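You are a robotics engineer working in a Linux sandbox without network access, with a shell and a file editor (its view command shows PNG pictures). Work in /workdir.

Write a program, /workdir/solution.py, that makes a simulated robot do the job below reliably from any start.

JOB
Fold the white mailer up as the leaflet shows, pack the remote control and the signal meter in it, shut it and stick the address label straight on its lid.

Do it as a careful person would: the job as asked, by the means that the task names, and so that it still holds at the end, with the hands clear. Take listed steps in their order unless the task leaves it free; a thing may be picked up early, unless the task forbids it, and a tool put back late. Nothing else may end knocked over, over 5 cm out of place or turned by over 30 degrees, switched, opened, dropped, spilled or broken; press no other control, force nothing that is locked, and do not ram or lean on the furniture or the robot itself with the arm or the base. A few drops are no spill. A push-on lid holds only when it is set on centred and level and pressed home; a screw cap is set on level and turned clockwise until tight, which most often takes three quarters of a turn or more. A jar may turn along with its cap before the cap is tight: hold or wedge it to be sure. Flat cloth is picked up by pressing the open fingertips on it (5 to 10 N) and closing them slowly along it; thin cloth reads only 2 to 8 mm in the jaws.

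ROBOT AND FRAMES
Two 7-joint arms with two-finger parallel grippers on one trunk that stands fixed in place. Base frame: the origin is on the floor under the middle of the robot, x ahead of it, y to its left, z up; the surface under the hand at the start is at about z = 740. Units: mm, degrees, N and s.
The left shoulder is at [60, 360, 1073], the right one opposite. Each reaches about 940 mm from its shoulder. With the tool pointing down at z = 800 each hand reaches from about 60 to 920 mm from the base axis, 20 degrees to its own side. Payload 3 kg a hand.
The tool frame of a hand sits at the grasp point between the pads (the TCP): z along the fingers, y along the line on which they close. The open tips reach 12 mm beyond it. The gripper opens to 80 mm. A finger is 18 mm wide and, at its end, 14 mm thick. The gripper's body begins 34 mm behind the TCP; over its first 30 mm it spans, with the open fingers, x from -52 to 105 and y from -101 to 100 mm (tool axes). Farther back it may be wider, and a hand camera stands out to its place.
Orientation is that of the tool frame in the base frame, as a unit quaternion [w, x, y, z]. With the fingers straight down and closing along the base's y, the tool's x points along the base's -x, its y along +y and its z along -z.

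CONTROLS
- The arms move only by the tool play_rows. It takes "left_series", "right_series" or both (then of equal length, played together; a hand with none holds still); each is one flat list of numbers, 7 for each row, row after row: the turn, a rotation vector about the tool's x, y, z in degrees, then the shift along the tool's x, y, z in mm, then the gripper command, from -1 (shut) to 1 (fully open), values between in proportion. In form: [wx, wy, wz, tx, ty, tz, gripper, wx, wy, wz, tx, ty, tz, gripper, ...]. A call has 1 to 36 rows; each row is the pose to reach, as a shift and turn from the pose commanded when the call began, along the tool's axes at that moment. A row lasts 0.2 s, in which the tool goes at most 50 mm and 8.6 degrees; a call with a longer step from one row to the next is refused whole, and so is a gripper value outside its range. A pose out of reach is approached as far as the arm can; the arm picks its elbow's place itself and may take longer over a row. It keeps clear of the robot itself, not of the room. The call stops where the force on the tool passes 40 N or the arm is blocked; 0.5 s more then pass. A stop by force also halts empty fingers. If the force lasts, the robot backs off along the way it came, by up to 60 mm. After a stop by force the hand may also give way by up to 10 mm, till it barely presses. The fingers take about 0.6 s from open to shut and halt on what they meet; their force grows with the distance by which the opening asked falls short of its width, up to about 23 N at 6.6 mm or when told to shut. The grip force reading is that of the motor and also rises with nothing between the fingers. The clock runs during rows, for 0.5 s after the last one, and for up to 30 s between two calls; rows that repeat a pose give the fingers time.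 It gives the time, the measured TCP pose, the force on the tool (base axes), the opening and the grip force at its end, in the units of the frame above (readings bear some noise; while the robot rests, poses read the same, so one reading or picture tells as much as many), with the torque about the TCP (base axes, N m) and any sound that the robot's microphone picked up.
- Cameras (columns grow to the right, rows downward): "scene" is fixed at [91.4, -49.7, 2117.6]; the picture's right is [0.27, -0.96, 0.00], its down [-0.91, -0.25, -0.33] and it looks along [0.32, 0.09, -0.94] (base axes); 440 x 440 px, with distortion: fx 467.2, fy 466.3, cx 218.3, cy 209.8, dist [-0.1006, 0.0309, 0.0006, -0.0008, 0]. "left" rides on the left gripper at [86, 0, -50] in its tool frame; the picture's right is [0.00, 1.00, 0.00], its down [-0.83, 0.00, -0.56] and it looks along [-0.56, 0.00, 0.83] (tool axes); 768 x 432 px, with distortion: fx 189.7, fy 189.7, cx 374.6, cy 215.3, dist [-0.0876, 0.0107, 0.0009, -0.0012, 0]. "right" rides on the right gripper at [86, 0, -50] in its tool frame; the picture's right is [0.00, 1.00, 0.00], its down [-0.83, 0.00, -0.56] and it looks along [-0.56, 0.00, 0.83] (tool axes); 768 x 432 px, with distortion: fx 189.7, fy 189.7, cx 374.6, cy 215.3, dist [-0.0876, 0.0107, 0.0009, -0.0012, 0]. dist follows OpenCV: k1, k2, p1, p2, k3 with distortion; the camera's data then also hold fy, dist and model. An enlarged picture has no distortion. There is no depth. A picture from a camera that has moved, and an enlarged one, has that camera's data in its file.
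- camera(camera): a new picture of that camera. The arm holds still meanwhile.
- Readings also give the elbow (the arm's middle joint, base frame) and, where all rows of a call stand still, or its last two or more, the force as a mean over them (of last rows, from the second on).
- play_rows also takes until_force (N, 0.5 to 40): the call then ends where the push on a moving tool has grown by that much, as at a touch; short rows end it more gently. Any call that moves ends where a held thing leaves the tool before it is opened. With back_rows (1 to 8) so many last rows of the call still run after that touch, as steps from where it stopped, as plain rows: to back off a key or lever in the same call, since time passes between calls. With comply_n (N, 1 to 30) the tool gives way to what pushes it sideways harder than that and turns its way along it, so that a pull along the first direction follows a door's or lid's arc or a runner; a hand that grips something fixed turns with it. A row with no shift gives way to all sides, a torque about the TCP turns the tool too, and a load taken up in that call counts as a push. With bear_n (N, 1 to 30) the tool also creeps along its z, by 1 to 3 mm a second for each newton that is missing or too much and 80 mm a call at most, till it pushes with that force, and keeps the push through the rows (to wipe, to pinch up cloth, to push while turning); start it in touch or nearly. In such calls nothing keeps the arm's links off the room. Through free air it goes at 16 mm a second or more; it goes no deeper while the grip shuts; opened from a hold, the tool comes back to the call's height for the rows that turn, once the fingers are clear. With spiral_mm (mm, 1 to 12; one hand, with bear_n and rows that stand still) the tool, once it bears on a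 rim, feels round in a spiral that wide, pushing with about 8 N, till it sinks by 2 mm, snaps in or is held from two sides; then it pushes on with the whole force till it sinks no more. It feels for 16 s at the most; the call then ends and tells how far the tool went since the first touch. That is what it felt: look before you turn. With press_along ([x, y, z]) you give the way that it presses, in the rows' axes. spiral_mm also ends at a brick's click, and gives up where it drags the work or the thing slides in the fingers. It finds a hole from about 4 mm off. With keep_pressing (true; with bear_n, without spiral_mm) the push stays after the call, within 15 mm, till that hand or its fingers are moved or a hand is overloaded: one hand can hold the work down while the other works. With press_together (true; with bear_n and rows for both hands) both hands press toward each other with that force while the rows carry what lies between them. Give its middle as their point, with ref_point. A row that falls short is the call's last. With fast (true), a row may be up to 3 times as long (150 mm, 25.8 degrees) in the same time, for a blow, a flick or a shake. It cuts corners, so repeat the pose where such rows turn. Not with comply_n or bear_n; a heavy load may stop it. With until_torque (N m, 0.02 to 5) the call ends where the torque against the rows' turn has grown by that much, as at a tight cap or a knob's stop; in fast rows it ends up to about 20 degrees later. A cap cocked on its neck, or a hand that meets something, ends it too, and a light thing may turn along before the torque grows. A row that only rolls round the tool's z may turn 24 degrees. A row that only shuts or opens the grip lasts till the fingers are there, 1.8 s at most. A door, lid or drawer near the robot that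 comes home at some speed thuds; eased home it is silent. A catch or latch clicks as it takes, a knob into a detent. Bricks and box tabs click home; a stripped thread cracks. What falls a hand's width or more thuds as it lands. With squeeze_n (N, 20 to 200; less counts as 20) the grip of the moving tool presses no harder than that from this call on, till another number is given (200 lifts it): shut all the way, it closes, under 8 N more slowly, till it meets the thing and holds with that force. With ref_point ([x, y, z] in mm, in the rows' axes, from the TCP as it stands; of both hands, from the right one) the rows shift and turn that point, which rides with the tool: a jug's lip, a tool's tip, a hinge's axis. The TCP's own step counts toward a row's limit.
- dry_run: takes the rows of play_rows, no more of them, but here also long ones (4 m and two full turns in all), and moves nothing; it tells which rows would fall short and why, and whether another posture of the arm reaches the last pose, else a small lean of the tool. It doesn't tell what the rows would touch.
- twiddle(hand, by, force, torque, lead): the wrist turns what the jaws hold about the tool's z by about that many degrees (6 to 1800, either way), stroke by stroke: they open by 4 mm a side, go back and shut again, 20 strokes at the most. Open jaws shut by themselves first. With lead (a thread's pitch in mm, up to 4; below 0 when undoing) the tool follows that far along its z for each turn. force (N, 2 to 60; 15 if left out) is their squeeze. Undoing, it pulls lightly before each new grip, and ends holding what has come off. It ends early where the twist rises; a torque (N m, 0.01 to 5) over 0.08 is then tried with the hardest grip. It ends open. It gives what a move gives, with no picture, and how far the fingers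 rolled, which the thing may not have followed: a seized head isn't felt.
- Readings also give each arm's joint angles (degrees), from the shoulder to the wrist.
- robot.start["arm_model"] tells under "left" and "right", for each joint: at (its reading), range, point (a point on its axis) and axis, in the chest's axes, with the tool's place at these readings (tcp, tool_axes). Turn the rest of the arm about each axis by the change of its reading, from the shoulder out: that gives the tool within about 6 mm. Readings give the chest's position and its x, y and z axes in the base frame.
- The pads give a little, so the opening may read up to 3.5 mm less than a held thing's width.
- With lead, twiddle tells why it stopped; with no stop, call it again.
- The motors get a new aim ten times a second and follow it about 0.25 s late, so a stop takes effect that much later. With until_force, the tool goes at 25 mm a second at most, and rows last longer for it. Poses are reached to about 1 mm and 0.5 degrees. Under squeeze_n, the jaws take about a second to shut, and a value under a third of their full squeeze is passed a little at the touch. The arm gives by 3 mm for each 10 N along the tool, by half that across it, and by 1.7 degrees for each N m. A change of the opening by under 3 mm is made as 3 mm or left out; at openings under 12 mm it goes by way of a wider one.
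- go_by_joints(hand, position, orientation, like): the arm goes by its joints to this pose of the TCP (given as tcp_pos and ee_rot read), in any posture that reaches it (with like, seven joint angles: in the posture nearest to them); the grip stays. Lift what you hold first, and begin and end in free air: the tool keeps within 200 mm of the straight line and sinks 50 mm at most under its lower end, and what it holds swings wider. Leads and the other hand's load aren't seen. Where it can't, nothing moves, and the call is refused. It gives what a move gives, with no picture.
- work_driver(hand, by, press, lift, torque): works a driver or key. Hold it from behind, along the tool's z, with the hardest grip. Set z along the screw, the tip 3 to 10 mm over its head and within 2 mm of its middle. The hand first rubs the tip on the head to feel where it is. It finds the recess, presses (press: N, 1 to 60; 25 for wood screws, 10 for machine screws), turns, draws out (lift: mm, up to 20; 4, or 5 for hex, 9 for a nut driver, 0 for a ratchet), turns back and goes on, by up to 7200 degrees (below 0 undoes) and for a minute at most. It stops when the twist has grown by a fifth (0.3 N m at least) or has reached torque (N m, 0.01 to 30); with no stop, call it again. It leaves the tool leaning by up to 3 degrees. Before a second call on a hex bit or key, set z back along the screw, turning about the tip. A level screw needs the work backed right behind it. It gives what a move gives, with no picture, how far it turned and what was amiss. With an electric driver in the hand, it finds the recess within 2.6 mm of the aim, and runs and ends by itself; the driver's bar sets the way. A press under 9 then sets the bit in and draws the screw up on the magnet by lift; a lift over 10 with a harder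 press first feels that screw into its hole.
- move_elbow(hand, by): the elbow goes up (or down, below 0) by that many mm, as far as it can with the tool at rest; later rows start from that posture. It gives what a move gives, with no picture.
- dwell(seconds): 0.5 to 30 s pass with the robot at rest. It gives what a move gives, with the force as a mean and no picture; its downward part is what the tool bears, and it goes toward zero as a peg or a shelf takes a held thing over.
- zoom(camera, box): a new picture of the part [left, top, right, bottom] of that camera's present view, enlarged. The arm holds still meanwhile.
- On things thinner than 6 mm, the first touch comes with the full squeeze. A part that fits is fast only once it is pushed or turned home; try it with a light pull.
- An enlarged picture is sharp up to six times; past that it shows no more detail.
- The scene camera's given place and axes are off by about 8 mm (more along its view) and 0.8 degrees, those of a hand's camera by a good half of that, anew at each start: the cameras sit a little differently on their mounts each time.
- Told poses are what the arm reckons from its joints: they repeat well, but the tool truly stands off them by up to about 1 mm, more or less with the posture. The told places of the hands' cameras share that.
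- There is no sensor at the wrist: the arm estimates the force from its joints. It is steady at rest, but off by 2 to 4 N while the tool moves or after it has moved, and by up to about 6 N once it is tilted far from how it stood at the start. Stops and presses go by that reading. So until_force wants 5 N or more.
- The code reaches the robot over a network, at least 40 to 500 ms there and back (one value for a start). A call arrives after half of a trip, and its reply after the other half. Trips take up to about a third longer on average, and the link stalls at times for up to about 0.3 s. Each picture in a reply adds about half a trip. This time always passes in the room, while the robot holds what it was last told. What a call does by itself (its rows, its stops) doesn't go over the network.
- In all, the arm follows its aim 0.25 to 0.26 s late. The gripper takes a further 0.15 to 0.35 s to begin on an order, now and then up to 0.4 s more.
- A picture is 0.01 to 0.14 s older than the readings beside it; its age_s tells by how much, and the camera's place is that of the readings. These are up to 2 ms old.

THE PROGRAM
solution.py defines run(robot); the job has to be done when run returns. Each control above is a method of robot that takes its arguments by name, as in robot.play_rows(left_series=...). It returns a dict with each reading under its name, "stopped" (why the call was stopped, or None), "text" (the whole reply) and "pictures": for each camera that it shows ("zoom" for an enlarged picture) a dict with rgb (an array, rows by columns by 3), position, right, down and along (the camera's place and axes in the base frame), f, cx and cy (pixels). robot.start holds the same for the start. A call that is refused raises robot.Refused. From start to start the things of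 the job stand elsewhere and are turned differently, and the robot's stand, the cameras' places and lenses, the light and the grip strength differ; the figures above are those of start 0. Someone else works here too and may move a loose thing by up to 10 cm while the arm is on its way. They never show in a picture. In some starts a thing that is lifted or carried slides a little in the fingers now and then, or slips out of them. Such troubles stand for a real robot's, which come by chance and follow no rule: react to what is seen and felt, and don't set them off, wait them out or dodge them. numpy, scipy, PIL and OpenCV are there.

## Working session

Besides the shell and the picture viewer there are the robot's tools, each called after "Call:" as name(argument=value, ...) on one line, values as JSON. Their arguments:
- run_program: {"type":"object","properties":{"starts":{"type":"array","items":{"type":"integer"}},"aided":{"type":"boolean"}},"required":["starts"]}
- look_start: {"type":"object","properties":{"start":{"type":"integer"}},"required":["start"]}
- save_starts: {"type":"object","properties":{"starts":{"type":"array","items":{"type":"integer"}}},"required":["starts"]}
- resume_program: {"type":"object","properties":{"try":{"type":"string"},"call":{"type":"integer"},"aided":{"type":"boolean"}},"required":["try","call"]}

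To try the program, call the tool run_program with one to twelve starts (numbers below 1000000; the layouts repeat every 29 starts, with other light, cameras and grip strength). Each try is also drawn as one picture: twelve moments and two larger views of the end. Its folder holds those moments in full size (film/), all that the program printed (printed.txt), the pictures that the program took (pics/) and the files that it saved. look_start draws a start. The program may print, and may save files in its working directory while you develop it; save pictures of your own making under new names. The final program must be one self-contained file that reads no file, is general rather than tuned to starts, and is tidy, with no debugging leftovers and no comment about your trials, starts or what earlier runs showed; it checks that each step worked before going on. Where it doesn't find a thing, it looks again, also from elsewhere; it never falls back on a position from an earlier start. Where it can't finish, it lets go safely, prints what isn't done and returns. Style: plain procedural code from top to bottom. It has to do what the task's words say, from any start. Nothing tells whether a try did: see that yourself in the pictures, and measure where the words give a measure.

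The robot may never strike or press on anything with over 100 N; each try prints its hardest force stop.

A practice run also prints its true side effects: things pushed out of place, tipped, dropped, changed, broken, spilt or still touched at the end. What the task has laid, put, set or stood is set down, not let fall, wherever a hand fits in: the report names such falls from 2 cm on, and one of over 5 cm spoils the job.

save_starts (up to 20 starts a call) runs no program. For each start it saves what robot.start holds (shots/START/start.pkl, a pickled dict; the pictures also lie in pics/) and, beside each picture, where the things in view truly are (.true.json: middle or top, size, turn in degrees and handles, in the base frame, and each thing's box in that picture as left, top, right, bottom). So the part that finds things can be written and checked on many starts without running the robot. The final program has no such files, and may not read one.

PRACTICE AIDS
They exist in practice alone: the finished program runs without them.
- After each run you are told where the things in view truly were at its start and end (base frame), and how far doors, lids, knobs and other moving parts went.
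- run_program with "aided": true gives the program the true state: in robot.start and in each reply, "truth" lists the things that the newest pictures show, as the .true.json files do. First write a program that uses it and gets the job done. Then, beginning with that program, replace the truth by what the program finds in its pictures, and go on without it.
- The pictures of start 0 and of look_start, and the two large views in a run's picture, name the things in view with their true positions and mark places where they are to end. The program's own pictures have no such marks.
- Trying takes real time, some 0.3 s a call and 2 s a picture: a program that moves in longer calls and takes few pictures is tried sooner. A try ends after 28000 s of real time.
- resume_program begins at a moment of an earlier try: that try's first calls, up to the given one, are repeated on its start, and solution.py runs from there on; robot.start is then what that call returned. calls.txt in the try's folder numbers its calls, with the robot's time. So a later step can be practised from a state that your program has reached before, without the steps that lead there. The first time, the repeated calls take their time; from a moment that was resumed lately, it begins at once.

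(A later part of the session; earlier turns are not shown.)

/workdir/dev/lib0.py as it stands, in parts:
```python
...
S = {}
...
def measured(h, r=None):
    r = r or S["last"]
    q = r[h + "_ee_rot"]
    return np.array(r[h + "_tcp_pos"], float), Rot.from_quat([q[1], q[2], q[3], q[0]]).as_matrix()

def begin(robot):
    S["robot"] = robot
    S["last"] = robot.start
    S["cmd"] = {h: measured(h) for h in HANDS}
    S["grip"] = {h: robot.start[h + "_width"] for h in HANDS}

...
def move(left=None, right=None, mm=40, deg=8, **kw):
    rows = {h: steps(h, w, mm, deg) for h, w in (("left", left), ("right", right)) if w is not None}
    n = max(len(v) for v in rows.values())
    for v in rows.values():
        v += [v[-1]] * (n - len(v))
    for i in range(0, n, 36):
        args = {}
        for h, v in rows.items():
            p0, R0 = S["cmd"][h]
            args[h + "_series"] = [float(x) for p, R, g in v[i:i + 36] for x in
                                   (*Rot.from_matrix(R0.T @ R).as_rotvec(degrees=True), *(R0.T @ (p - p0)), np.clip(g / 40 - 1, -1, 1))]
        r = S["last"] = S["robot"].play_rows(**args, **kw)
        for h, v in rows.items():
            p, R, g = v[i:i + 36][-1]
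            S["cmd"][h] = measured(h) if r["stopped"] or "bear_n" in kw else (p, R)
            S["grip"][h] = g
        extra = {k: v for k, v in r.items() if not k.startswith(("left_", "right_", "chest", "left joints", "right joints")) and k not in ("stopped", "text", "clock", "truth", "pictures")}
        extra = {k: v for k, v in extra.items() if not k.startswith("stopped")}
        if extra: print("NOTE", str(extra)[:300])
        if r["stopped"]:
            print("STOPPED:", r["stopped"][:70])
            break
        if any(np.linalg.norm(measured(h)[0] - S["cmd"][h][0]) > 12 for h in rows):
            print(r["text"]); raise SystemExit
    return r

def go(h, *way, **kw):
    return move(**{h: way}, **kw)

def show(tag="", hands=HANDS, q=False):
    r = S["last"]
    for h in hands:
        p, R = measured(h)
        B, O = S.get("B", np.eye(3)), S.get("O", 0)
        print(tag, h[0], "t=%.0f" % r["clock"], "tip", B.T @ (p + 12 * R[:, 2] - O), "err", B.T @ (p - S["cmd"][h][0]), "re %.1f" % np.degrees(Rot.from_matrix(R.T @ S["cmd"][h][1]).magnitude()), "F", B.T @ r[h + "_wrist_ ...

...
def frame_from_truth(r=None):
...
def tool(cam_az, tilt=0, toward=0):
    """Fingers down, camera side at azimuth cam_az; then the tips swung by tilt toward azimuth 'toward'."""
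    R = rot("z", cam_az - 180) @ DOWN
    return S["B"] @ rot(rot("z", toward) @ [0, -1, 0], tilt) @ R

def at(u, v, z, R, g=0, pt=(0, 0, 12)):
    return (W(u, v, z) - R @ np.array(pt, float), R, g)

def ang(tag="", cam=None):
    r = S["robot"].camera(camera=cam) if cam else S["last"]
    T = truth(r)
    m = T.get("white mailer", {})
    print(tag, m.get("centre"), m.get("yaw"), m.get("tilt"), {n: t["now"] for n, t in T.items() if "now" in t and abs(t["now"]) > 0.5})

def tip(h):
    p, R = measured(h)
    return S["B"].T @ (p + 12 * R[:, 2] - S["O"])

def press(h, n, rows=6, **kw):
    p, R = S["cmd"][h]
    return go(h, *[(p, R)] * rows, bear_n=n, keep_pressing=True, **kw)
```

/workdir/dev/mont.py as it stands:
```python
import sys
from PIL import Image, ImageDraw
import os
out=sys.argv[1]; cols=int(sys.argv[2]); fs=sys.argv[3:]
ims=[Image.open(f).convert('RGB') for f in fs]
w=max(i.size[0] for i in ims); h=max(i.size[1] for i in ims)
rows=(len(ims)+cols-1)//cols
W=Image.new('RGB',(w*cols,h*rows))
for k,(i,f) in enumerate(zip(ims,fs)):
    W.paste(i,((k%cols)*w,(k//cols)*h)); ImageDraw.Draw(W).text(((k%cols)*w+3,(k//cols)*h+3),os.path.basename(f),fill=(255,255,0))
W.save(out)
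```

Call:
run_program(starts=[1], aided=true)

```text
start 1: the program ran to its end; ended at 25 s after 22 calls; force stops 0; side effects: mailer is still touched; mailer front is still touched; mailer back is still touched; picture: runs/013_start1/film.png
truly, at the start (base frame, mm): white mailer middle [376.0, -50.0, 741.0], turned -88.0 degrees; remote control middle [443.0, 286.0, 748.0], turned -112.0 degrees; white mailer inside top [380.0, -50.0, 743.0], turned -88.0 degrees; signal meter middle [667.0, 296.0, 748.0], turned -174.0 degrees; address label middle [560.0, -399.0, 815.0], turned -82.0 degrees; label feeder middle [601.0, -393.0, 777.0], turned -82.0 degrees; white mailer right lid wing middle [540.0, -151.0, 741.0], turned to 0.0 degrees (shut 90.0, open 0.0); white mailer right back ear middle [459.0, -162.0, 741.0], turned to 0.0 degrees (shut 90.0, open 0.0); leaflet middle [790.0, -65.0, 873.0], turned -85.0 degrees; white mailer right inner wall middle [381.0, -240.0, 741.0], turned to -0.0 degrees (shut 90.0, open 0.0); white mailer right wall top middle [380.0, -208.0, 741.0], turned to -0.0 degrees (shut 90.0, open 0.0); white mailer left lid wing middle [534.0, 61.0, 741.0], turned to 0.0 degrees (shut 90.0, open 0.0); white mailer right outer wall middle [380.0, -175.0, 741.0], turned to -0.0 degrees (shut 90.0, open 0.0); white mailer tuck flap middle [612.0, -43.0, 741.0], turned to -0.0 degrees (shut 90.0, open 0.0); white mailer lid middle [537.0, -45.0, 741.0], turned to -0.0 degrees (shut 90.0, open 0.0); white mailer left back ear middle [453.0, 67.0, 741.0], turned to 0.0 degrees (shut 90.0, open 0.0)
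truly, at the end (base frame, mm): white mailer middle [384.0, -48.0, 741.0], turned -88.0 degrees; remote control middle [443.0, 286.0, 748.0], turned -112.0 degrees; white mailer inside top [388.0, -48.0, 743.0], turned -88.0 degrees; signal meter middle [667.0, 296.0, 748.0], turned -174.0 degrees; white mailer back wall middle [466.0, -46.0, 741.0], turned to -0.0 degrees (shut 90.0, open 0.0); white mailer front wall middle [314.0, -51.0, 764.0], turned to 50.2 degrees (shut 90.0, open 0.0); white mailer left back ear middle [460.0, 69.0, 742.0], turned to 0.2 degrees (shut 90.0, open 0.0); white mailer left front ear middle [311.0, 64.0, 763.0], turned to 0.0 degrees (shut 90.0, open 0.0); white mailer left outer wall middle [380.0, 77.0, 742.0], turned to 0.8 degrees (shut 90.0, open 0.0); white mailer lid middle [545.0, -43.0, 742.0], turned to 0.1 degrees (shut 90.0, open 0.0); white mailer left lid wing middle [541.0, 63.0, 742.0], turned to 0.0 degrees (shut 90.0, open 0.0); white mailer left wall top middle [379.0, 110.0, 742.0], turned to -0.0 degrees (shut 90.0, open 0.0); white mailer right back ear middle [468.0, -161.0, 742.0], turned to 0.1 degrees (shut 90.0, open 0.0); white mailer right front ear middle [319.0, -166.0, 763.0], turned to 0.0 degrees (shut 90.0, open 0.0); white mailer right outer wall middle [389.0, -174.0, 742.0], turned to 0.9 degrees (shut 90.0, open 0.0); white mailer left inner wall middle [378.0, 142.0, 743.0], turned to -0.0 degrees (shut 90.0, open 0.0)
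truly, parts that move: white mailer right lid wing turns from 90 (shut) to 0 (open) degrees: 0 at the start, 0 to 0 on the way, 0 at the end; white mailer right back ear turns from 90 (shut) to 0 (open) degrees: 0 at the start, 0 to 0.1 on the way, 0.1 at the end; white mailer right inner wall turns from 90 (shut) to 0 (open) degrees: -0 at the start, -0 to -0 on the way, -0 at the end; white mailer right wall top turns from 90 (shut) to 0 (open) degrees: -0 at the start, -0 to -0 on the way, -0 at the end; white mailer left lid wing turns from 90 (shut) to 0 (open) degrees: 0 at the start, 0 to 0 on the way, 0 at the end; white mailer right outer wall turns from 90 (shut) to 0 (open) degrees: -0 at the start, -0 to 1.9 on the way, 0.9 at the end; white mailer tuck flap turns from 90 (shut) to 0 (open) degrees: -0 at the start, -0 to -0 on the way, -0 at the end; white mailer lid turns from 90 (shut) to 0 (open) degrees: -0 at the start, -0 to 0.1 on the way, 0.1 at the end
 err [ 0.  -2.1  0.6] re 0.1 F [ 0.2 -4.9  1. ] w 0.0 
0 [379.0, -49.0, 742.0] -88.0 0 {}
 l t=15 tip [ -25.  -120.8    4.4] err [ 0.  -2.  -0.3] re 0.1 F [-1.4 -4.1  0.4] w 0.0 
5 [379.0, -49.0, 743.0] -88.0 1 {'back wall': 1.4}
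 l t=16 tip [ -24.7 -120.1    8.7] err [ 0.3 -2.  -0.7] re 0.1 F [ 1.9 -5.2  0.7] w 0.0 
10 [379.0, -49.0, 744.0] -88.0 3 {'back wall': 3.0}
 l t=18 tip [ -24.8 -118.5   18.4] err [ 0.2 -2.9 -0.1] re 0.3 F [-0.2 -9.2  1.4] w 0.0 
20 [380.0, -49.0, 747.0] -88.0 6 {'back wall': 5.8, 'front wall': 1.8, 'left outer wall': 1.1, 'right outer wall': 1.1}
 l t=19 tip [ -24.7 -116.8   26.9] err [ 0.3 -5.2 -0.1] re 0.4 F [ -1.4 -13.1   2.7] w 0.0 
30 [380.0, -49.0, 749.0] -88.0 8 {'back wall': 8.1, 'front wall': 4.0, 'left outer wall': 1.6, 'right outer wall': 1.6}
 l t=21 tip [ -24.7 -112.3   33.8] err [ 0.3 -6.3 -0.9] re 0.5 F [ -1.5 -15.8   3.4] w 0.0 
40 [383.0, -48.0, 750.0] -88.0 9 {'back wall': 9.5, 'front wall': 6.9, 'left outer wall': 1.9, 'right outer wall': 1.8}
 l t=22 tip [ -24.8 -107.1   41.4] err [ 0.2 -8.   0.2] re 0.6 F [ -0.6 -21.2   4.9] w 0.0 
50 [385.0, -48.0, 750.0] -88.0 10 {'back wall': 9.8, 'front wall': 14.5, 'left outer wall': 2.0, 'right outer wall': 1.9}
 l t=24 tip [-24.5 -95.4  45.8] err [ 0.5 -4.4 -0.7] re 0.1 F [ 0.5 -7.3  3.6] w 0.0 
60 [384.0, -48.0, 742.0] -88.0 0 {'front wall': 48.7, 'left outer wall': 0.8, 'right outer wall': 0.9}
NOTE {'left hand out of reach, approached as far as the arm can': 'row 2 (row 2: the arm would meet the other arm; short by 6.0 mm and 0.0 degrees)'}
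clock: 24.6
left_tcp_pos: [281.3, -28.1, 797.7]
left_ee_rot: [-0.002, 0.699, 0.715, -0.001]
left_wrist_force: [-8.6, 1.5, 6.1]
left_wrist_torque: [-0.09, 0.02, 0.14]
left_width: 0.0
left_finger_force: 32.1
left_joint angles: [37.1, 18.6, 19.4, 145.8, -19.9, 17.8, -14.0]
left_elbow: [183.0, 233.1, 1348.1]
left hand out of reach, approached as far as the arm can: row 2 (row 2: the arm would meet the other arm; short by 6.0 mm and 0.0 degrees)
right_tcp_pos: [431.1, -21.9, 756.9]
right_ee_rot: [0.0, 0.986, 0.013, -0.165]
right_wrist_force: [4.8, 0.3, 24.4]
right_still pressing with: 25
right_wrist_torque: [-0.03, -0.38, 0.12]
right_width: 0.0
right_finger_force: 32.6
right_joint angles: [28.2, 33.1, 10.9, 123.6, 8.7, 39.3, -150.7]
right_elbow: [263.9, -232.0, 1292.9]
left joints allow a turn about the tool's z of: [0.0, -20.0]
chest position: [-0.6, 0.0, 1073.0]
chest axes: [[1.0, 0.0, 0.0005], [0.0, 1.0, 0.0], [-0.0005, 0.0, 1.0]]
```

```bash
cd /workdir/dev; sed -i 's/            print(r\["text"\]); raise SystemExit/            raise SystemExit/' lib0.py
cat > e4.py <<'EOF'
def run(robot):
    begin(robot)
    frame_from_truth()
    Rr = tool(90, 25, -90); Rl = tool(180, 0, 0)
    U = -25; F = (0, 53, 12)
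    print(S["B"].T @ Rl[:, 1])
    def pl(v, z): return at(U, v, z, Rl, 80, F)
    move(left=[at(U - 100, -135, 150, Rl, 80)], right=[at(100, 45, 200, tool(0), 0), at(U, 15, 150, Rr, 0)])
    move(left=[pl(-120, 10)], right=[at(U, 15, 15, Rr, 0)]); show(q=True)
    move(left=[pl(-117, 0)], right=[at(U, 15, 7, Rr, 0)], mm=4)
    press("right", 25, press_along=list(Rr.T @ [0, 0, -1.]))
    r = go("left", pl(-100, 0), mm=1, until_force=5); show("")
    off = -tip("left")[1] - 110.5 - 53
    print("off", off)
    L = 59 - 3
    for a in (0, 5, 10, 20, 30, 40, 50, 60):
        r = go("left", pl(-51.5 - L * np.cos(np.radians(a)) - off, L * np.sin(np.radians(a)) - a / 15), mm=3); show("", ["left"]); ang(a, "left")
    go("left", pl(-51.5 - 14, 35), mm=4); show("", ["left"]); ang("in", "left")
    R2 = tool(0, 20, 180)
    go("right", at(U, 25, 30, Rr), at(100, 45, 50, R2), at(70, 10, 6, R2))
    press("right", 20, press_along=list(R2.T @ [0, 0, -1.]))
    for a in (90, 105, 120, 135):
        z = 30
        go("left", pl(-51.5 - 1.5 + z * np.tan(np.radians(a - 90)), z), mm=4); show("", ["left"]); ang(a, "left")
        go("left", pl(-51.5 - 58, z - 10), mm=8); ang("released", "left")
    robot.dwell(seconds=10); ang("later", "left")
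EOF
cat lib0.py e4.py > ../solution.py
```

```text
(no output)
```

Call:
run_program(starts=[1], aided=true)

```text
start 1: the program ran to its end; ended at 67 s after 43 calls; force stops 1, the hardest at 111 N; side effects: mailer is still touched; picture: runs/014_start1/film.png
truly, at the start (base frame, mm): white mailer middle [376.0, -50.0, 741.0], turned -88.0 degrees; remote control middle [443.0, 286.0, 748.0], turned -112.0 degrees; white mailer inside top [380.0, -50.0, 743.0], turned -88.0 degrees; signal meter middle [667.0, 296.0, 748.0], turned -174.0 degrees; address label middle [560.0, -399.0, 815.0], turned -82.0 degrees; label feeder middle [601.0, -393.0, 777.0], turned -82.0 degrees; white mailer right lid wing middle [540.0, -151.0, 741.0], turned to 0.0 degrees (shut 90.0, open 0.0); white mailer right back ear middle [459.0, -162.0, 741.0], turned to 0.0 degrees (shut 90.0, open 0.0); leaflet middle [790.0, -65.0, 873.0], turned -85.0 degrees; white mailer right inner wall middle [381.0, -240.0, 741.0], turned to -0.0 degrees (shut 90.0, open 0.0); white mailer right wall top middle [380.0, -208.0, 741.0], turned to -0.0 degrees (shut 90.0, open 0.0); white mailer left lid wing middle [534.0, 61.0, 741.0], turned to 0.0 degrees (shut 90.0, open 0.0); white mailer right outer wall middle [380.0, -175.0, 741.0], turned to -0.0 degrees (shut 90.0, open 0.0); white mailer tuck flap middle [612.0, -43.0, 741.0], turned to -0.0 degrees (shut 90.0, open 0.0); white mailer lid middle [537.0, -45.0, 741.0], turned to -0.0 degrees (shut 90.0, open 0.0); white mailer left back ear middle [453.0, 67.0, 741.0], turned to 0.0 degrees (shut 90.0, open 0.0)
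truly, at the end (base frame, mm): white mailer middle [379.0, -49.0, 741.0], turned -88.0 degrees; remote control middle [443.0, 286.0, 748.0], turned -112.0 degrees; white mailer inside top [383.0, -49.0, 743.0], turned -88.0 degrees; signal meter middle [667.0, 296.0, 748.0], turned -174.0 degrees; white mailer right outer wall middle [383.0, -174.0, 742.0], turned to 0.0 degrees (shut 90.0, open 0.0); white mailer right back ear middle [462.0, -161.0, 742.0], turned to 0.0 degrees (shut 90.0, open 0.0); white mailer right wall top middle [384.0, -207.0, 742.0], turned to -0.0 degrees (shut 90.0, open 0.0); white mailer front wall middle [298.0, -52.0, 742.0], turned to 0.0 degrees (shut 90.0, open 0.0); white mailer right front ear middle [303.0, -166.0, 742.0], turned to 0.0 degrees (shut 90.0, open 0.0); white mailer back wall middle [460.0, -47.0, 741.0], turned to 0.0 degrees (shut 90.0, open 0.0); white mailer right inner wall middle [385.0, -239.0, 742.0], turned to -0.0 degrees (shut 90.0, open 0.0); white mailer left front ear middle [296.0, 63.0, 742.0], turned to 0.0 degrees (shut 90.0, open 0.0); white mailer right lid wing middle [543.0, -150.0, 742.0], turned to 0.0 degrees (shut 90.0, open 0.0); white mailer lid middle [539.0, -44.0, 742.0], turned to -0.0 degrees (shut 90.0, open 0.0); white mailer left outer wall middle [375.0, 76.0, 742.0], turned to -0.0 degrees (shut 90.0, open 0.0); white mailer left back ear middle [455.0, 68.0, 742.0], turned to 0.0 degrees (shut 90.0, open 0.0)
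truly, parts that move: white mailer right lid wing turns from 90 (shut) to 0 (open) degrees: 0 at the start, 0 to 0 on the way, 0 at the end; white mailer right back ear turns from 90 (shut) to 0 (open) degrees: 0 at the start, 0 to 0 on the way, 0 at the end; white mailer right inner wall turns from 90 (shut) to 0 (open) degrees: -0 at the start, -0 to -0 on the way, -0 at the end; white mailer right wall top turns from 90 (shut) to 0 (open) degrees: -0 at the start, -0 to -0 on the way, -0 at the end; white mailer left lid wing turns from 90 (shut) to 0 (open) degrees: 0 at the start, 0 to 0 on the way, 0 at the end; white mailer right outer wall turns from 90 (shut) to 0 (open) degrees: -0 at the start, -0 to -0 on the way, 0 at the end; white mailer tuck flap turns from 90 (shut) to 0 (open) degrees: -0 at the start, -0 to -0 on the way, -0 at the end; white mailer lid turns from 90 (shut) to 0 (open) degrees: -0 at the start, -0 to -0 on the way, -0 at the end
t=14 tip [-25.2  15.3   6.8] err [0.  0.1 0. ] re 0.0 F [ 5.1 -7.4 24.8] w 0.0 
off -8.28835796219468
 l t=15 tip [ -24.3 -154.3    4.6] err [ 0.7 -2.1  4.6] re 0.1 F [-0.3  0.5  1.3] w 80.0 
0 [376.0, -50.0, 741.0] -88.0 0 {}
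 l t=16 tip [ -24.4 -153.3    9.6] err [ 0.6 -1.3  5.1] re 0.2 F [0.2 1.2 1.2] w 80.0 
5 [376.0, -50.0, 741.0] -88.0 0 {}
 l t=17 tip [ -24.3 -153.3   13.2] err [ 0.8 -2.   4.1] re 0.2 F [ 1.  -0.5  0.6] w 80.0 
10 [376.0, -50.0, 741.0] -88.0 0 {}
 l t=18 tip [ -24.5 -150.5   22.2] err [ 0.5 -1.7  4.4] re 0.0 F [-0.8  0.4  0.9] w 80.0 
20 [377.0, -50.0, 741.0] -88.0 0 {}
 l t=20 tip [ -24.7 -146.4   30.7] err [ 0.3 -1.7  4.7] re 0.0 F [ 0.7 -0.2  0. ] w 80.0 
30 [377.0, -50.0, 741.0] -88.0 0 {}
 l t=21 tip [ -24.8 -140.7   37.7] err [ 0.2 -1.6  4.4] re 0.2 F [-0.3 -0.2  1.3] w 80.0 
40 [377.0, -49.0, 741.0] -88.0 0 {}
 l t=23 tip [ -24.9 -133.9   43.6] err [ 0.1 -1.7  4. ] re 0.1 F [-0.2 -0.5  1.5] w 80.0 
50 [377.0, -49.0, 741.0] -88.0 0 {}
 l t=24 tip [ -23.9 -125.6   48.7] err [ 1.1 -1.4  4.2] re 0.1 F [-1.  -0.3  1.3] w 80.0 
60 [377.0, -49.0, 741.0] -88.0 0 {}
 l t=26 tip [ -24.3 -120.5   39.1] err [ 0.7 -2.   4.1] re 0.2 F [0.1 0.4 1.3] w 80.0 
in [377.0, -49.0, 741.0] -88.0 0 {}
NOTE {'stops so far': '1, the hardest at 111 N'}
STOPPED: stopped in row 15 (right hand): the force on the tool passed its limit
NOTE {'stops so far': '1, the hardest at 111 N'}
NOTE {'stops so far': '1, the hardest at 111 N'}
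 l t=33 tip [ -24.3 -107.8   34.4] err [ 0.7 -1.8  4.4] re 0.0 F [ 1.4 -0.2  2.2] w 80.0 
90 [378.0, -49.0, 741.0] -88.0 0 {}
NOTE {'stops so far': '1, the hardest at 111 N'}
released [378.0, -49.0, 741.0] -88.0 0 {}
NOTE {'stops so far': '1, the hardest at 111 N'}
 l t=39 tip [-24.1 -99.9  33.9] err [ 0.9 -1.9  3.9] re 0.1 F [0.1 0.2 1.9] w 80.0 
105 [379.0, -49.0, 741.0] -88.0 0 {}
NOTE {'stops so far': '1, the hardest at 111 N'}
released [379.0, -49.0, 741.0] -88.0 0 {}
NOTE {'stops so far': '1, the hardest at 111 N'}
 l t=46 tip [-24.1 -90.2  34.5] err [ 0.9 -1.5  4.5] re 0.1 F [-0.3 -0.1  2.2] w 80.0 
120 [379.0, -49.0, 741.0] -88.0 0 {}
NOTE {'stops so far': '1, the hardest at 111 N'}
released [379.0, -49.0, 741.0] -88.0 0 {}
NOTE {'stops so far': '1, the hardest at 111 N'}
 l t=54 tip [-25.1 -77.9  33.6] err [-0.1 -1.9  3.6] re 0.2 F [-0.2  0.5  1.3] w 80.0 
135 [379.0, -49.0, 741.0] -88.0 0 {}
NOTE {'stops so far': '1, the hardest at 111 N'}
released [379.0, -49.0, 741.0] -88.0 0 {}
later [379.0, -49.0, 741.0] -88.0 0 {}
```

```bash
cd /workdir; head -c 1000 runs/014_start1/printed.txt;  python3 dev/mont.py pics/m.png 2 $(ls runs/014_start1/pics/*.png | grep -v 000_ | head -1) runs/014_start1/film/02*
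```

```text
frame [376. -50. 741.] -88.49256424122504
[0. 1. 0.]
 l t=7 tip [ -25.2 -172.9    9.8] err [-0.2  0.1 -0.2] re 0.2 F [-0.3  0.5  2.1] w 80.0 [ 51  22  13 149 -29  10   3]
 r t=7 tip [-25.4  15.3  14.7] err [-0.4  0.3 -0.3] re 0.2 F [-0.3 -0.4  0.6] w 0.0 [  30   31   11  126   14   45 -154]
NOTE {'left hand out of reach, approached as far as the arm can': "row 3 (row 3: the arm would meet the robot's body; short by 4.0 mm and 0.0 degrees)"}
 l t=14 tip [ -24.4 -155.2    4.1] err [ 0.6 -2.2  4.1] re 0.2 F [0.6 0.3 0.4] w 80.0 
 r t=14 tip [-25.2  15.3   6.8] err [0.  0.1 0. ] re 0.0 F [ 5.1 -7.4 24.8] w 0.0 
off -8.28835796219468
 l t=15 tip [ -24.3 -154.3    4.6] err [ 0.7 -2.1  4.6] re 0.1 F [-0.3  0.5  1.3] w 80.0 
0 [376.0, -50.0, 741.0] -88.0 0 {}
 l t=16 tip [ -24.4 -153.3    9.6] err [ 0.6 -1.3  5.1] re 0.2 F [0.2 1.2 1.2] w 80.0 
5 [376.0, -50.0, 741.0] -88.0 0 {}
 l t=17 tip [ -24.3 -153.3   13.2] err [ 0.8 -2.   4.1] re 0.2 F [ 1.  -0.5  0.6] w 80.0 
10 [376.0, -50.0, 741.0] -
```

View /workdir/pics/m.png

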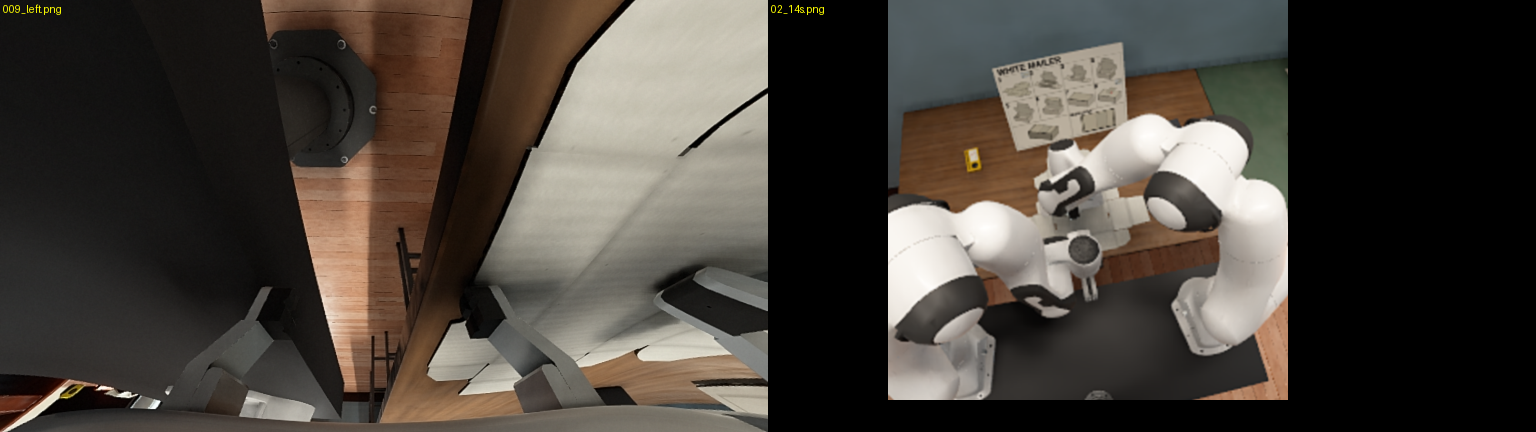

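```bash
cd /workdir/dev; cat >> lib0.py <<'EOF'

def liftoff(h, d=25):
    p, R = S["cmd"][h]
    go(h, (p + [0, 0, d], R), (p + [0, 0, d], R), mm=15)
    S["cmd"][h] = measured(h)
EOF
sed -i 's/if not k.startswith("stopped")}/if not k.startswith("stop")}/' lib0.py
python3 - <<'EOF'
s=open('e4.py').read()
s=s.replace('go("right", at(U, 25, 30, Rr), at(100, 45, 50, R2), at(70, 10, 6, R2))','liftoff("right"); go("right", at(U, 25, 30, Rr), at(100, 45, 50, R2), at(70, 10, 16, R2)); go("right", at(70, 10, 7, R2), mm=4)')
open('e4.py','w').write(s)
EOF
cat lib0.py e4.py > ../solution.py
```

```text
(no output)
```

Call:
run_program(starts=[2], aided=true)

```text
start 2: the program ran to its end; ended at 28 s after 24 calls; force stops 0; side effects: none; picture: runs/015_start2/film.png
truly, at the start (base frame, mm): white mailer middle [526.0, 139.0, 741.0], turned -89.0 degrees; remote control middle [548.0, 489.0, 748.0], turned 56.0 degrees; white mailer inside top [530.0, 139.0, 743.0], turned -89.0 degrees; signal meter middle [679.0, 460.0, 748.0], turned 163.0 degrees; address label middle [754.0, -183.0, 815.0], turned -80.0 degrees; white mailer left inner wall middle [522.0, 329.0, 741.0], turned to -0.0 degrees (shut 90.0, open 0.0); white mailer left front ear middle [444.0, 252.0, 741.0], turned to -0.0 degrees (shut 90.0, open 0.0); white mailer left wall top middle [522.0, 297.0, 741.0], turned to -0.0 degrees (shut 90.0, open 0.0); white mailer left outer wall middle [523.0, 264.0, 741.0], turned to -0.0 degrees (shut 90.0, open 0.0); white mailer right front ear middle [450.0, 22.0, 741.0], turned to -0.0 degrees (shut 90.0, open 0.0); white mailer right wall top middle [530.0, -19.0, 741.0], turned to -0.0 degrees (shut 90.0, open 0.0);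 white mailer right inner wall middle [531.0, -51.0, 741.0], turned to -0.0 degrees (shut 90.0, open 0.0); white mailer right outer wall middle [530.0, 14.0, 741.0], turned to -0.0 degrees (shut 90.0, open 0.0); white mailer left back ear middle [603.0, 256.0, 741.0], turned to 0.0 degrees (shut 90.0, open 0.0); white mailer front wall middle [446.0, 137.0, 741.0], turned to 0.0 degrees (shut 90.0, open 0.0); white mailer right back ear middle [609.0, 26.0, 741.0], turned to 0.0 degrees (shut 90.0, open 0.0)
truly, at the end (base frame, mm): white mailer middle [528.0, 140.0, 742.0], turned -89.0 degrees; remote control middle [548.0, 489.0, 748.0], turned 56.0 degrees; white mailer inside top [532.0, 140.0, 743.0], turned -89.0 degrees; signal meter middle [679.0, 460.0, 748.0], turned 163.0 degrees; address label middle [754.0, -183.0, 815.0], turned -80.0 degrees; white mailer front wall middle [447.0, 138.0, 742.0], turned to 0.0 degrees (shut 90.0, open 0.0); white mailer back wall middle [609.0, 142.0, 742.0], turned to 0.0 degrees (shut 90.0, open 0.0); white mailer left outer wall middle [524.0, 265.0, 742.0], turned to 0.0 degrees (shut 90.0, open 0.0); white mailer left front ear middle [445.0, 253.0, 742.0], turned to 0.0 degrees (shut 90.0, open 0.0); white mailer left back ear middle [604.0, 257.0, 742.0], turned to 0.0 degrees (shut 90.0, open 0.0); white mailer left wall top middle [524.0, 298.0, 742.0], turned to -0.0 degrees (shut 90.0, open 0.0); white mailer lid middle [688.0, 144.0, 742.0], turned to -0.0 degrees (shut 90.0, open 0.0); white mailer right front ear middle [451.0, 23.0, 742.0], turned to 0.0 degrees (shut 90.0, open 0.0); white mailer right outer wall middle [531.0, 14.0, 742.0], turned to 0.0 degrees (shut 90.0, open 0.0); white mailer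 right back ear middle [610.0, 27.0, 742.0], turned to 0.0 degrees (shut 90.0, open 0.0); white mailer left lid wing middle [685.0, 250.0, 742.0], turned to 0.0 degrees (shut 90.0, open 0.0)
truly, parts that move: white mailer left inner wall turns from 90 (shut) to 0 (open) degrees: -0 at the start, -0 to -0 on the way, 0 at the end; white mailer left front ear turns from 90 (shut) to 0 (open) degrees: -0 at the start, -0 to -0 on the way, 0 at the end; white mailer left wall top turns from 90 (shut) to 0 (open) degrees: -0 at the start, -0 to -0 on the way, -0 at the end; white mailer left outer wall turns from 90 (shut) to 0 (open) degrees: -0 at the start, -0 to -0 on the way, 0 at the end; white mailer right front ear turns from 90 (shut) to 0 (open) degrees: -0 at the start, -0 to -0 on the way, 0 at the end; white mailer right wall top turns from 90 (shut) to 0 (open) degrees: -0 at the start, -0 to -0 on the way, -0 at the end; white mailer right inner wall turns from 90 (shut) to 0 (open) degrees: -0 at the start, -0 to -0 on the way, -0 at the end; white mailer right outer wall turns from 90 (shut) to 0 (open) degrees: -0 at the start, -0 to -0 on the way, 0 at the end
frame [526. 139. 741.] -88.49256424122504
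[0. 1. 0.]
 l t=7 tip [ -24.6 -173.2   10.5] err [ 0.4 -0.2  0.5] re 0.3 F [ 0.3 -0.4  1.5] w 80.0 [ 32  17   0 161 -10   2 -47]
 r t=7 tip [-24.6  14.4  15.4] err [ 0.4 -0.6  0.4] re 0.2 F [-0.1 -1.8 -1.1] w 0.0 [  30   71   26   53   -8   78 -136]
STOPPED: stopped in row 3 (left hand): the force on the tool changed by as much
 l t=12 tip [ -25.2 -170.2    0.7] err [0. 0. 0.] re 0.0 F [-0.5 -1.   0.5] w 80.0 
 r t=12 tip [-26.1  16.5   6.3] err [0. 0. 0.] re 0.0 F [ 6.9 -6.2 24.8] w 0.0 
off 6.661892016263181
 l t=13 tip [ -24.2 -167.2    0.7] err [ 0.8 -0.1  0.7] re 0.3 F [ 0.2 -2.8  3.7] w 79.8 
0 [528.0, 140.0, 741.0] -89.0 0 {}
 l t=14 tip [ -24.5 -166.9    4.1] err [ 0.5  0.1 -0.4] re 0.4 F [ 1.  -0.6 -0.4] w 80.0 
5 [528.0, 140.0, 741.0] -89.0 0 {}
 l t=16 tip [ -24.7 -167.     8.1] err [ 0.3 -0.6 -1. ] re 0.5 F [ 0.2 -0.2 -0.6] w 80.0 
10 [528.0, 140.0, 741.0] -89.0 0 {}
 l t=17 tip [ -25.  -164.1   17.6] err [-0.  -0.2 -0.2] re 0.4 F [-1.4 -1.1 -0.4] w 80.0 
20 [528.0, 141.0, 741.0] -89.0 0 {}
 l t=19 tip [ -25.3 -160.3   25.7] err [-0.3 -0.5 -0.3] re 0.5 F [ 0.2 -1.5 -0.6] w 80.0 
30 [528.0, 141.0, 741.0] -89.0 0 {}
 l t=21 tip [ -25.1 -153.9   33.2] err [-0.1  0.3 -0.1] re 0.5 F [-1.1 -0.8 -0.9] w 80.0 
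40 [528.0, 141.0, 741.0] -89.0 0 {}
 l t=23 tip [ -25.1 -147.2   39.4] err [-0.1  0.1 -0.2] re 0.5 F [ 0.5 -0.6  0.2] w 80.0 
50 [528.0, 141.0, 741.0] -89.0 0 {}
 l t=24 tip [ -25.2 -139.2   43.8] err [-0.2  0.1 -0.7] re 0.5 F [-0.2 -1.7  0.1] w 80.0 
60 [528.0, 141.0, 741.0] -89.0 0 {}
 l t=26 tip [ -24.8 -119.1   34.1] err [ 0.2 -0.5 -0.9] re 0.5 F [-1.  -0.5  0.8] w 80.0 
in [528.0, 141.0, 741.0] -89.0 0 {}
```

```bash
cd /workdir/dev; cat > e4.py <<'EOF'
def run(robot):
    begin(robot)
    frame_from_truth()
    Rr = tool(90, 25, -90); Rl = tool(180, 0, 0)
    U = -25; F = (0, 53, 12)
    def pl(v, z): return at(U, v, z, Rl, 80, F)
    move(left=[at(U - 100, -135, 150, Rl, 80)], right=[at(100, 45, 200, tool(0), 0), at(U, 15, 150, Rr, 0)])
    move(left=[pl(-120, 10)], right=[at(U, 15, 15, Rr, 0)]); show(q=True)
    move(left=[pl(-117, 1)], right=[at(U, 15, 7, Rr, 0)], mm=4)
    press("right", 25, press_along=list(Rr.T @ [0, 0, -1.]))
    go("left", pl(-113, 0.7), mm=4)
    push = list(Rl.T @ S["B"] @ [0, 1., 0])
    L = 59
    def arc(a): return np.array([0, L - L * np.cos(np.radians(a)), L * np.sin(np.radians(a))])
    p0 = S["cmd"]["left"][0]
    go("left", *[(p0, Rl)] * 5, *[(p0 + S["B"] @ arc(a), Rl) for a in range(3, 46, 3)], bear_n=8, press_along=push); show(); ang("45", "left")
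    print(S["last"]["text"][-500:])
    go("left", pl(-51.5 - 25, 38), pl(-51.5 - 14, 35), mm=4); show("", ["left"]); ang("in", "left")
    R2 = tool(0, 20, 180)
    liftoff("right"); go("right", at(U, 25, 30, Rr), at(100, 45, 50, R2), at(70, 10, 16, R2)); go("right", at(70, 10, 7, R2), mm=4)
    press("right", 20, press_along=list(R2.T @ [0, 0, -1.]))
    for a in (90, 105, 120, 135):
        z = 30
        go("left", pl(-51.5 - 1.5 + z * np.tan(np.radians(a - 90)), z), mm=4); show("", ["left"]); ang(a, "left")
        go("left", pl(-51.5 - 58, z - 10), mm=8); ang("released", "left")
    robot.dwell(seconds=10); ang("later", "left")
EOF
cat lib0.py e4.py > ../solution.py
```

```text
(no output)
```

Call:
run_program(starts=[22], aided=true)

```text
start 22: the program ran to its end; ended at 43 s after 22 calls; force stops 0; side effects: mailer is still touched; picture: runs/016_start22/film.png
truly, at the start (base frame, mm): white mailer middle [451.0, -65.0, 741.0], turned -82.0 degrees; remote control middle [557.0, 352.0, 748.0], turned -95.0 degrees; white mailer inside top [455.0, -64.0, 743.0], turned -82.0 degrees; signal meter middle [555.0, 186.0, 748.0], turned -90.0 degrees; address label middle [482.0, -362.0, 815.0], turned -114.0 degrees; label feeder middle [519.0, -379.0, 777.0], turned -114.0 degrees; white mailer right back ear middle [545.0, -168.0, 741.0], turned to 0.0 degrees (shut 90.0, open 0.0); white mailer right inner wall middle [477.0, -253.0, 741.0], turned to 0.0 degrees (shut 90.0, open 0.0); white mailer right lid wing middle [625.0, -148.0, 741.0], turned to 0.0 degrees (shut 90.0, open 0.0); white mailer right wall top middle [472.0, -222.0, 741.0], turned to 0.0 degrees (shut 90.0, open 0.0); white mailer right outer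 wall middle [468.0, -189.0, 741.0], turned to -0.0 degrees (shut 90.0, open 0.0); white mailer back wall middle [532.0, -54.0, 741.0], turned to -0.0 degrees (shut 90.0, open 0.0); white mailer right front ear middle [388.0, -189.0, 741.0], turned to -0.0 degrees (shut 90.0, open 0.0); white mailer lid middle [610.0, -43.0, 741.0], turned to -0.0 degrees (shut 90.0, open 0.0); white mailer left lid wing middle [596.0, 62.0, 741.0], turned to 0.0 degrees (shut 90.0, open 0.0); leaflet middle [816.0, -57.0, 873.0], turned -95.0 degrees
truly, at the end (base frame, mm): white mailer middle [454.0, -64.0, 741.0], turned -82.0 degrees; remote control middle [557.0, 352.0, 748.0], turned -95.0 degrees; white mailer inside top [458.0, -63.0, 743.0], turned -82.0 degrees; signal meter middle [555.0, 186.0, 748.0], turned -90.0 degrees; white mailer front wall middle [374.0, -74.0, 745.0], turned to 7.5 degrees (shut 90.0, open 0.0); white mailer right outer wall middle [471.0, -188.0, 742.0], turned to 0.0 degrees (shut 90.0, open 0.0); white mailer right back ear middle [548.0, -167.0, 742.0], turned to 0.0 degrees (shut 90.0, open 0.0); white mailer right wall top middle [475.0, -221.0, 742.0], turned to -0.0 degrees (shut 90.0, open 0.0); white mailer right front ear middle [391.0, -188.0, 745.0], turned to 0.0 degrees (shut 90.0, open 0.0); white mailer left front ear middle [360.0, 40.0, 745.0], turned to 0.0 degrees (shut 90.0, open 0.0); white mailer back wall middle [535.0, -53.0, 741.0], turned to -0.0 degrees (shut 90.0, open 0.0); white mailer right inner wall middle [479.0, -252.0, 742.0], turned to -0.0 degrees (shut 90.0, open 0.0); white mailer left outer wall middle [438.0, 61.0, 742.0], turned to 0.0 degrees (shut 90.0, open 0.0); white mailer right lid wing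 middle [627.0, -148.0, 742.0], turned to -0.0 degrees (shut 90.0, open 0.0); white mailer lid middle [613.0, -43.0, 742.0], turned to 0.1 degrees (shut 90.0, open 0.0); white mailer left back ear middle [518.0, 61.0, 742.0], turned to 0.0 degrees (shut 90.0, open 0.0)
truly, parts that move: white mailer right back ear turns from 90 (shut) to 0 (open) degrees: 0 at the start, 0 to 0 on the way, 0 at the end; white mailer right inner wall turns from 90 (shut) to 0 (open) degrees: 0 at the start, 0 to 0 on the way, -0 at the end; white mailer right lid wing turns from 90 (shut) to 0 (open) degrees: 0 at the start, 0 to 0 on the way, -0 at the end; white mailer right wall top turns from 90 (shut) to 0 (open) degrees: 0 at the start, 0 to 0 on the way, -0 at the end; white mailer right outer wall turns from 90 (shut) to 0 (open) degrees: -0 at the start, -0 to -0 on the way, 0 at the end; white mailer back wall turns from 90 (shut) to 0 (open) degrees: -0 at the start, -0 to -0 on the way, -0 at the end; white mailer right front ear turns from 90 (shut) to 0 (open) degrees: -0 at the start, -0 to -0 on the way, 0 at the end; white mailer lid turns from 90 (shut) to 0 (open) degrees: -0 at the start, -0 to 0.1 on the way, 0.1 at the end
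frame [451. -65. 741.] -82.12606186827438
 l t=7 tip [ -24.8 -173.1    9.7] err [ 0.2 -0.1 -0.3] re 0.3 F [0.7 0.8 0.2] w 80.0 [ 45  27  14 138 -24  16  -2]
 r t=7 tip [-24.9  15.   15. ] err [0.1 0.  0. ] re 0.1 F [ 0.2  0.1 -1.1] w 0.0 [  17   38   18  114    0   52 -154]
 l t=16 tip [ -25.  -136.3   42.3] err [0. 0. 0.] re 0.0 F [ 0.4 -0.2  0.7] w 80.0 
 r t=16 tip [-25.8  18.3   6.9] err [-1.   3.1 -0.3] re 0.5 F [ 2.1 -1.9 25.2] w 0.0 
45 [454.0, -63.0, 741.0] -83.0 0 {'front wall': 7.5}
os: [470.5, -36.3, 757.8]
right_ee_rot: [0.014, 0.975, 0.066, -0.212]
right_wrist_force: [-1.6, -2.3, 25.2]
right_still pressing with: 25
right_wrist_torque: [-0.22, 0.03, 0.25]
right_width: 0.0
right_finger_force: 28.7
right_joint angles: [17.2, 39.1, 18.2, 113.3, -1.0, 51.3, -153.3]
right_elbow: [300.9, -259.1, 1269.0]
left joints allow a turn about the tool's z of: [230.0, -190.0]
chest position: [-0.3, 0.1, 1073.0]
chest axes: [[1.0, 0.0, 0.0005], [0.0, 1.0, 0.0001], [-0.0005, -0.0001, 1.0]]
 l t=19 tip [ -24.6 -118.8   35.3] err [ 0.4 -0.3  0.3] re 0.2 F [ 0.8 -0.1  0.9] w 80.0 
in [454.0, -63.0, 741.0] -83.0 0 {'front wall': 7.5}
 l t=29 tip [ -25.  -105.8   30.1] err [-0.   0.1  0.1] re 0.2 F [0.4 0.1 0.4] w 80.0 
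90 [454.0, -64.0, 741.0] -82.0 0 {'front wall': 7.5}
released [454.0, -64.0, 741.0] -82.0 0 {'front wall': 7.5}
 l t=36 tip [ -24.8 -101.    30. ] err [ 0.2 -3.1  0. ] re 0.2 F [ 0.2 -0.5 -0.3] w 80.0 
105 [454.0, -64.0, 741.0] -82.0 0 {'front wall': 7.5}
released [454.0, -64.0, 741.0] -82.0 0 {'front wall': 7.5}
NOTE {'left hand out of reach, approached as far as the arm can': 'row 18 (row 18: the arm would meet the other arm; short by 6.0 mm and 0.0 degrees)'}
```

```bash
cd /workdir/dev; cat > e4.py <<'EOF'
def run(robot):
    begin(robot)
    frame_from_truth()
    Rr = tool(90, 25, -90); Rl = tool(180, 0, 0)
    U = -25; F = (0, 53, 12)
    def pl(v, z): return at(U, v, z, Rl, 80, F)
    move(left=[at(U - 100, -135, 150, Rl, 80)], right=[at(100, 45, 200, tool(0), 0), at(U, 15, 150, Rr, 0)])
    move(left=[pl(-120, 10)], right=[at(U, 15, 15, Rr, 0)])
    move(left=[pl(-117, 1)], right=[at(U, 15, 7, Rr, 0)], mm=4)
    go("right", at(U, 15, -1.5, Rr, 0), mm=3); show()
    go("left", pl(-113, 0.3), mm=4)
    L = 59 - 5
    for a in (0, 5, 10, 15, 20, 30, 40, 50, 60):
        r = go("left", pl(-51.5 - L * np.cos(np.radians(a)), 0.3 + L * np.sin(np.radians(a)) - a / 15), mm=3); show("", ["left"]); ang(a, "left")
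    go("left", pl(-51.5 - 14, 35), mm=4); show(""); ang("in", "left")
    R2 = tool(0, 20, 180)
    go("right", at(U, 25, 30, Rr), at(100, 45, 50, R2), at(80, 10, 16, R2)); go("right", at(80, 10, 0, R2), mm=4)
    for a in (90, 105, 120, 135):
        z = 30
        go("left", pl(-51.5 - 1.5 + z * np.tan(np.radians(a - 90)), z), mm=4); show("", ["left"]); ang(a, "left")
        go("left", pl(-51.5 - 58, z - 10), mm=8); ang("released", "left")
    robot.dwell(seconds=10); ang("later", "left")
EOF
cat lib0.py e4.py > ../solution.py
```

```text
(no output)
```

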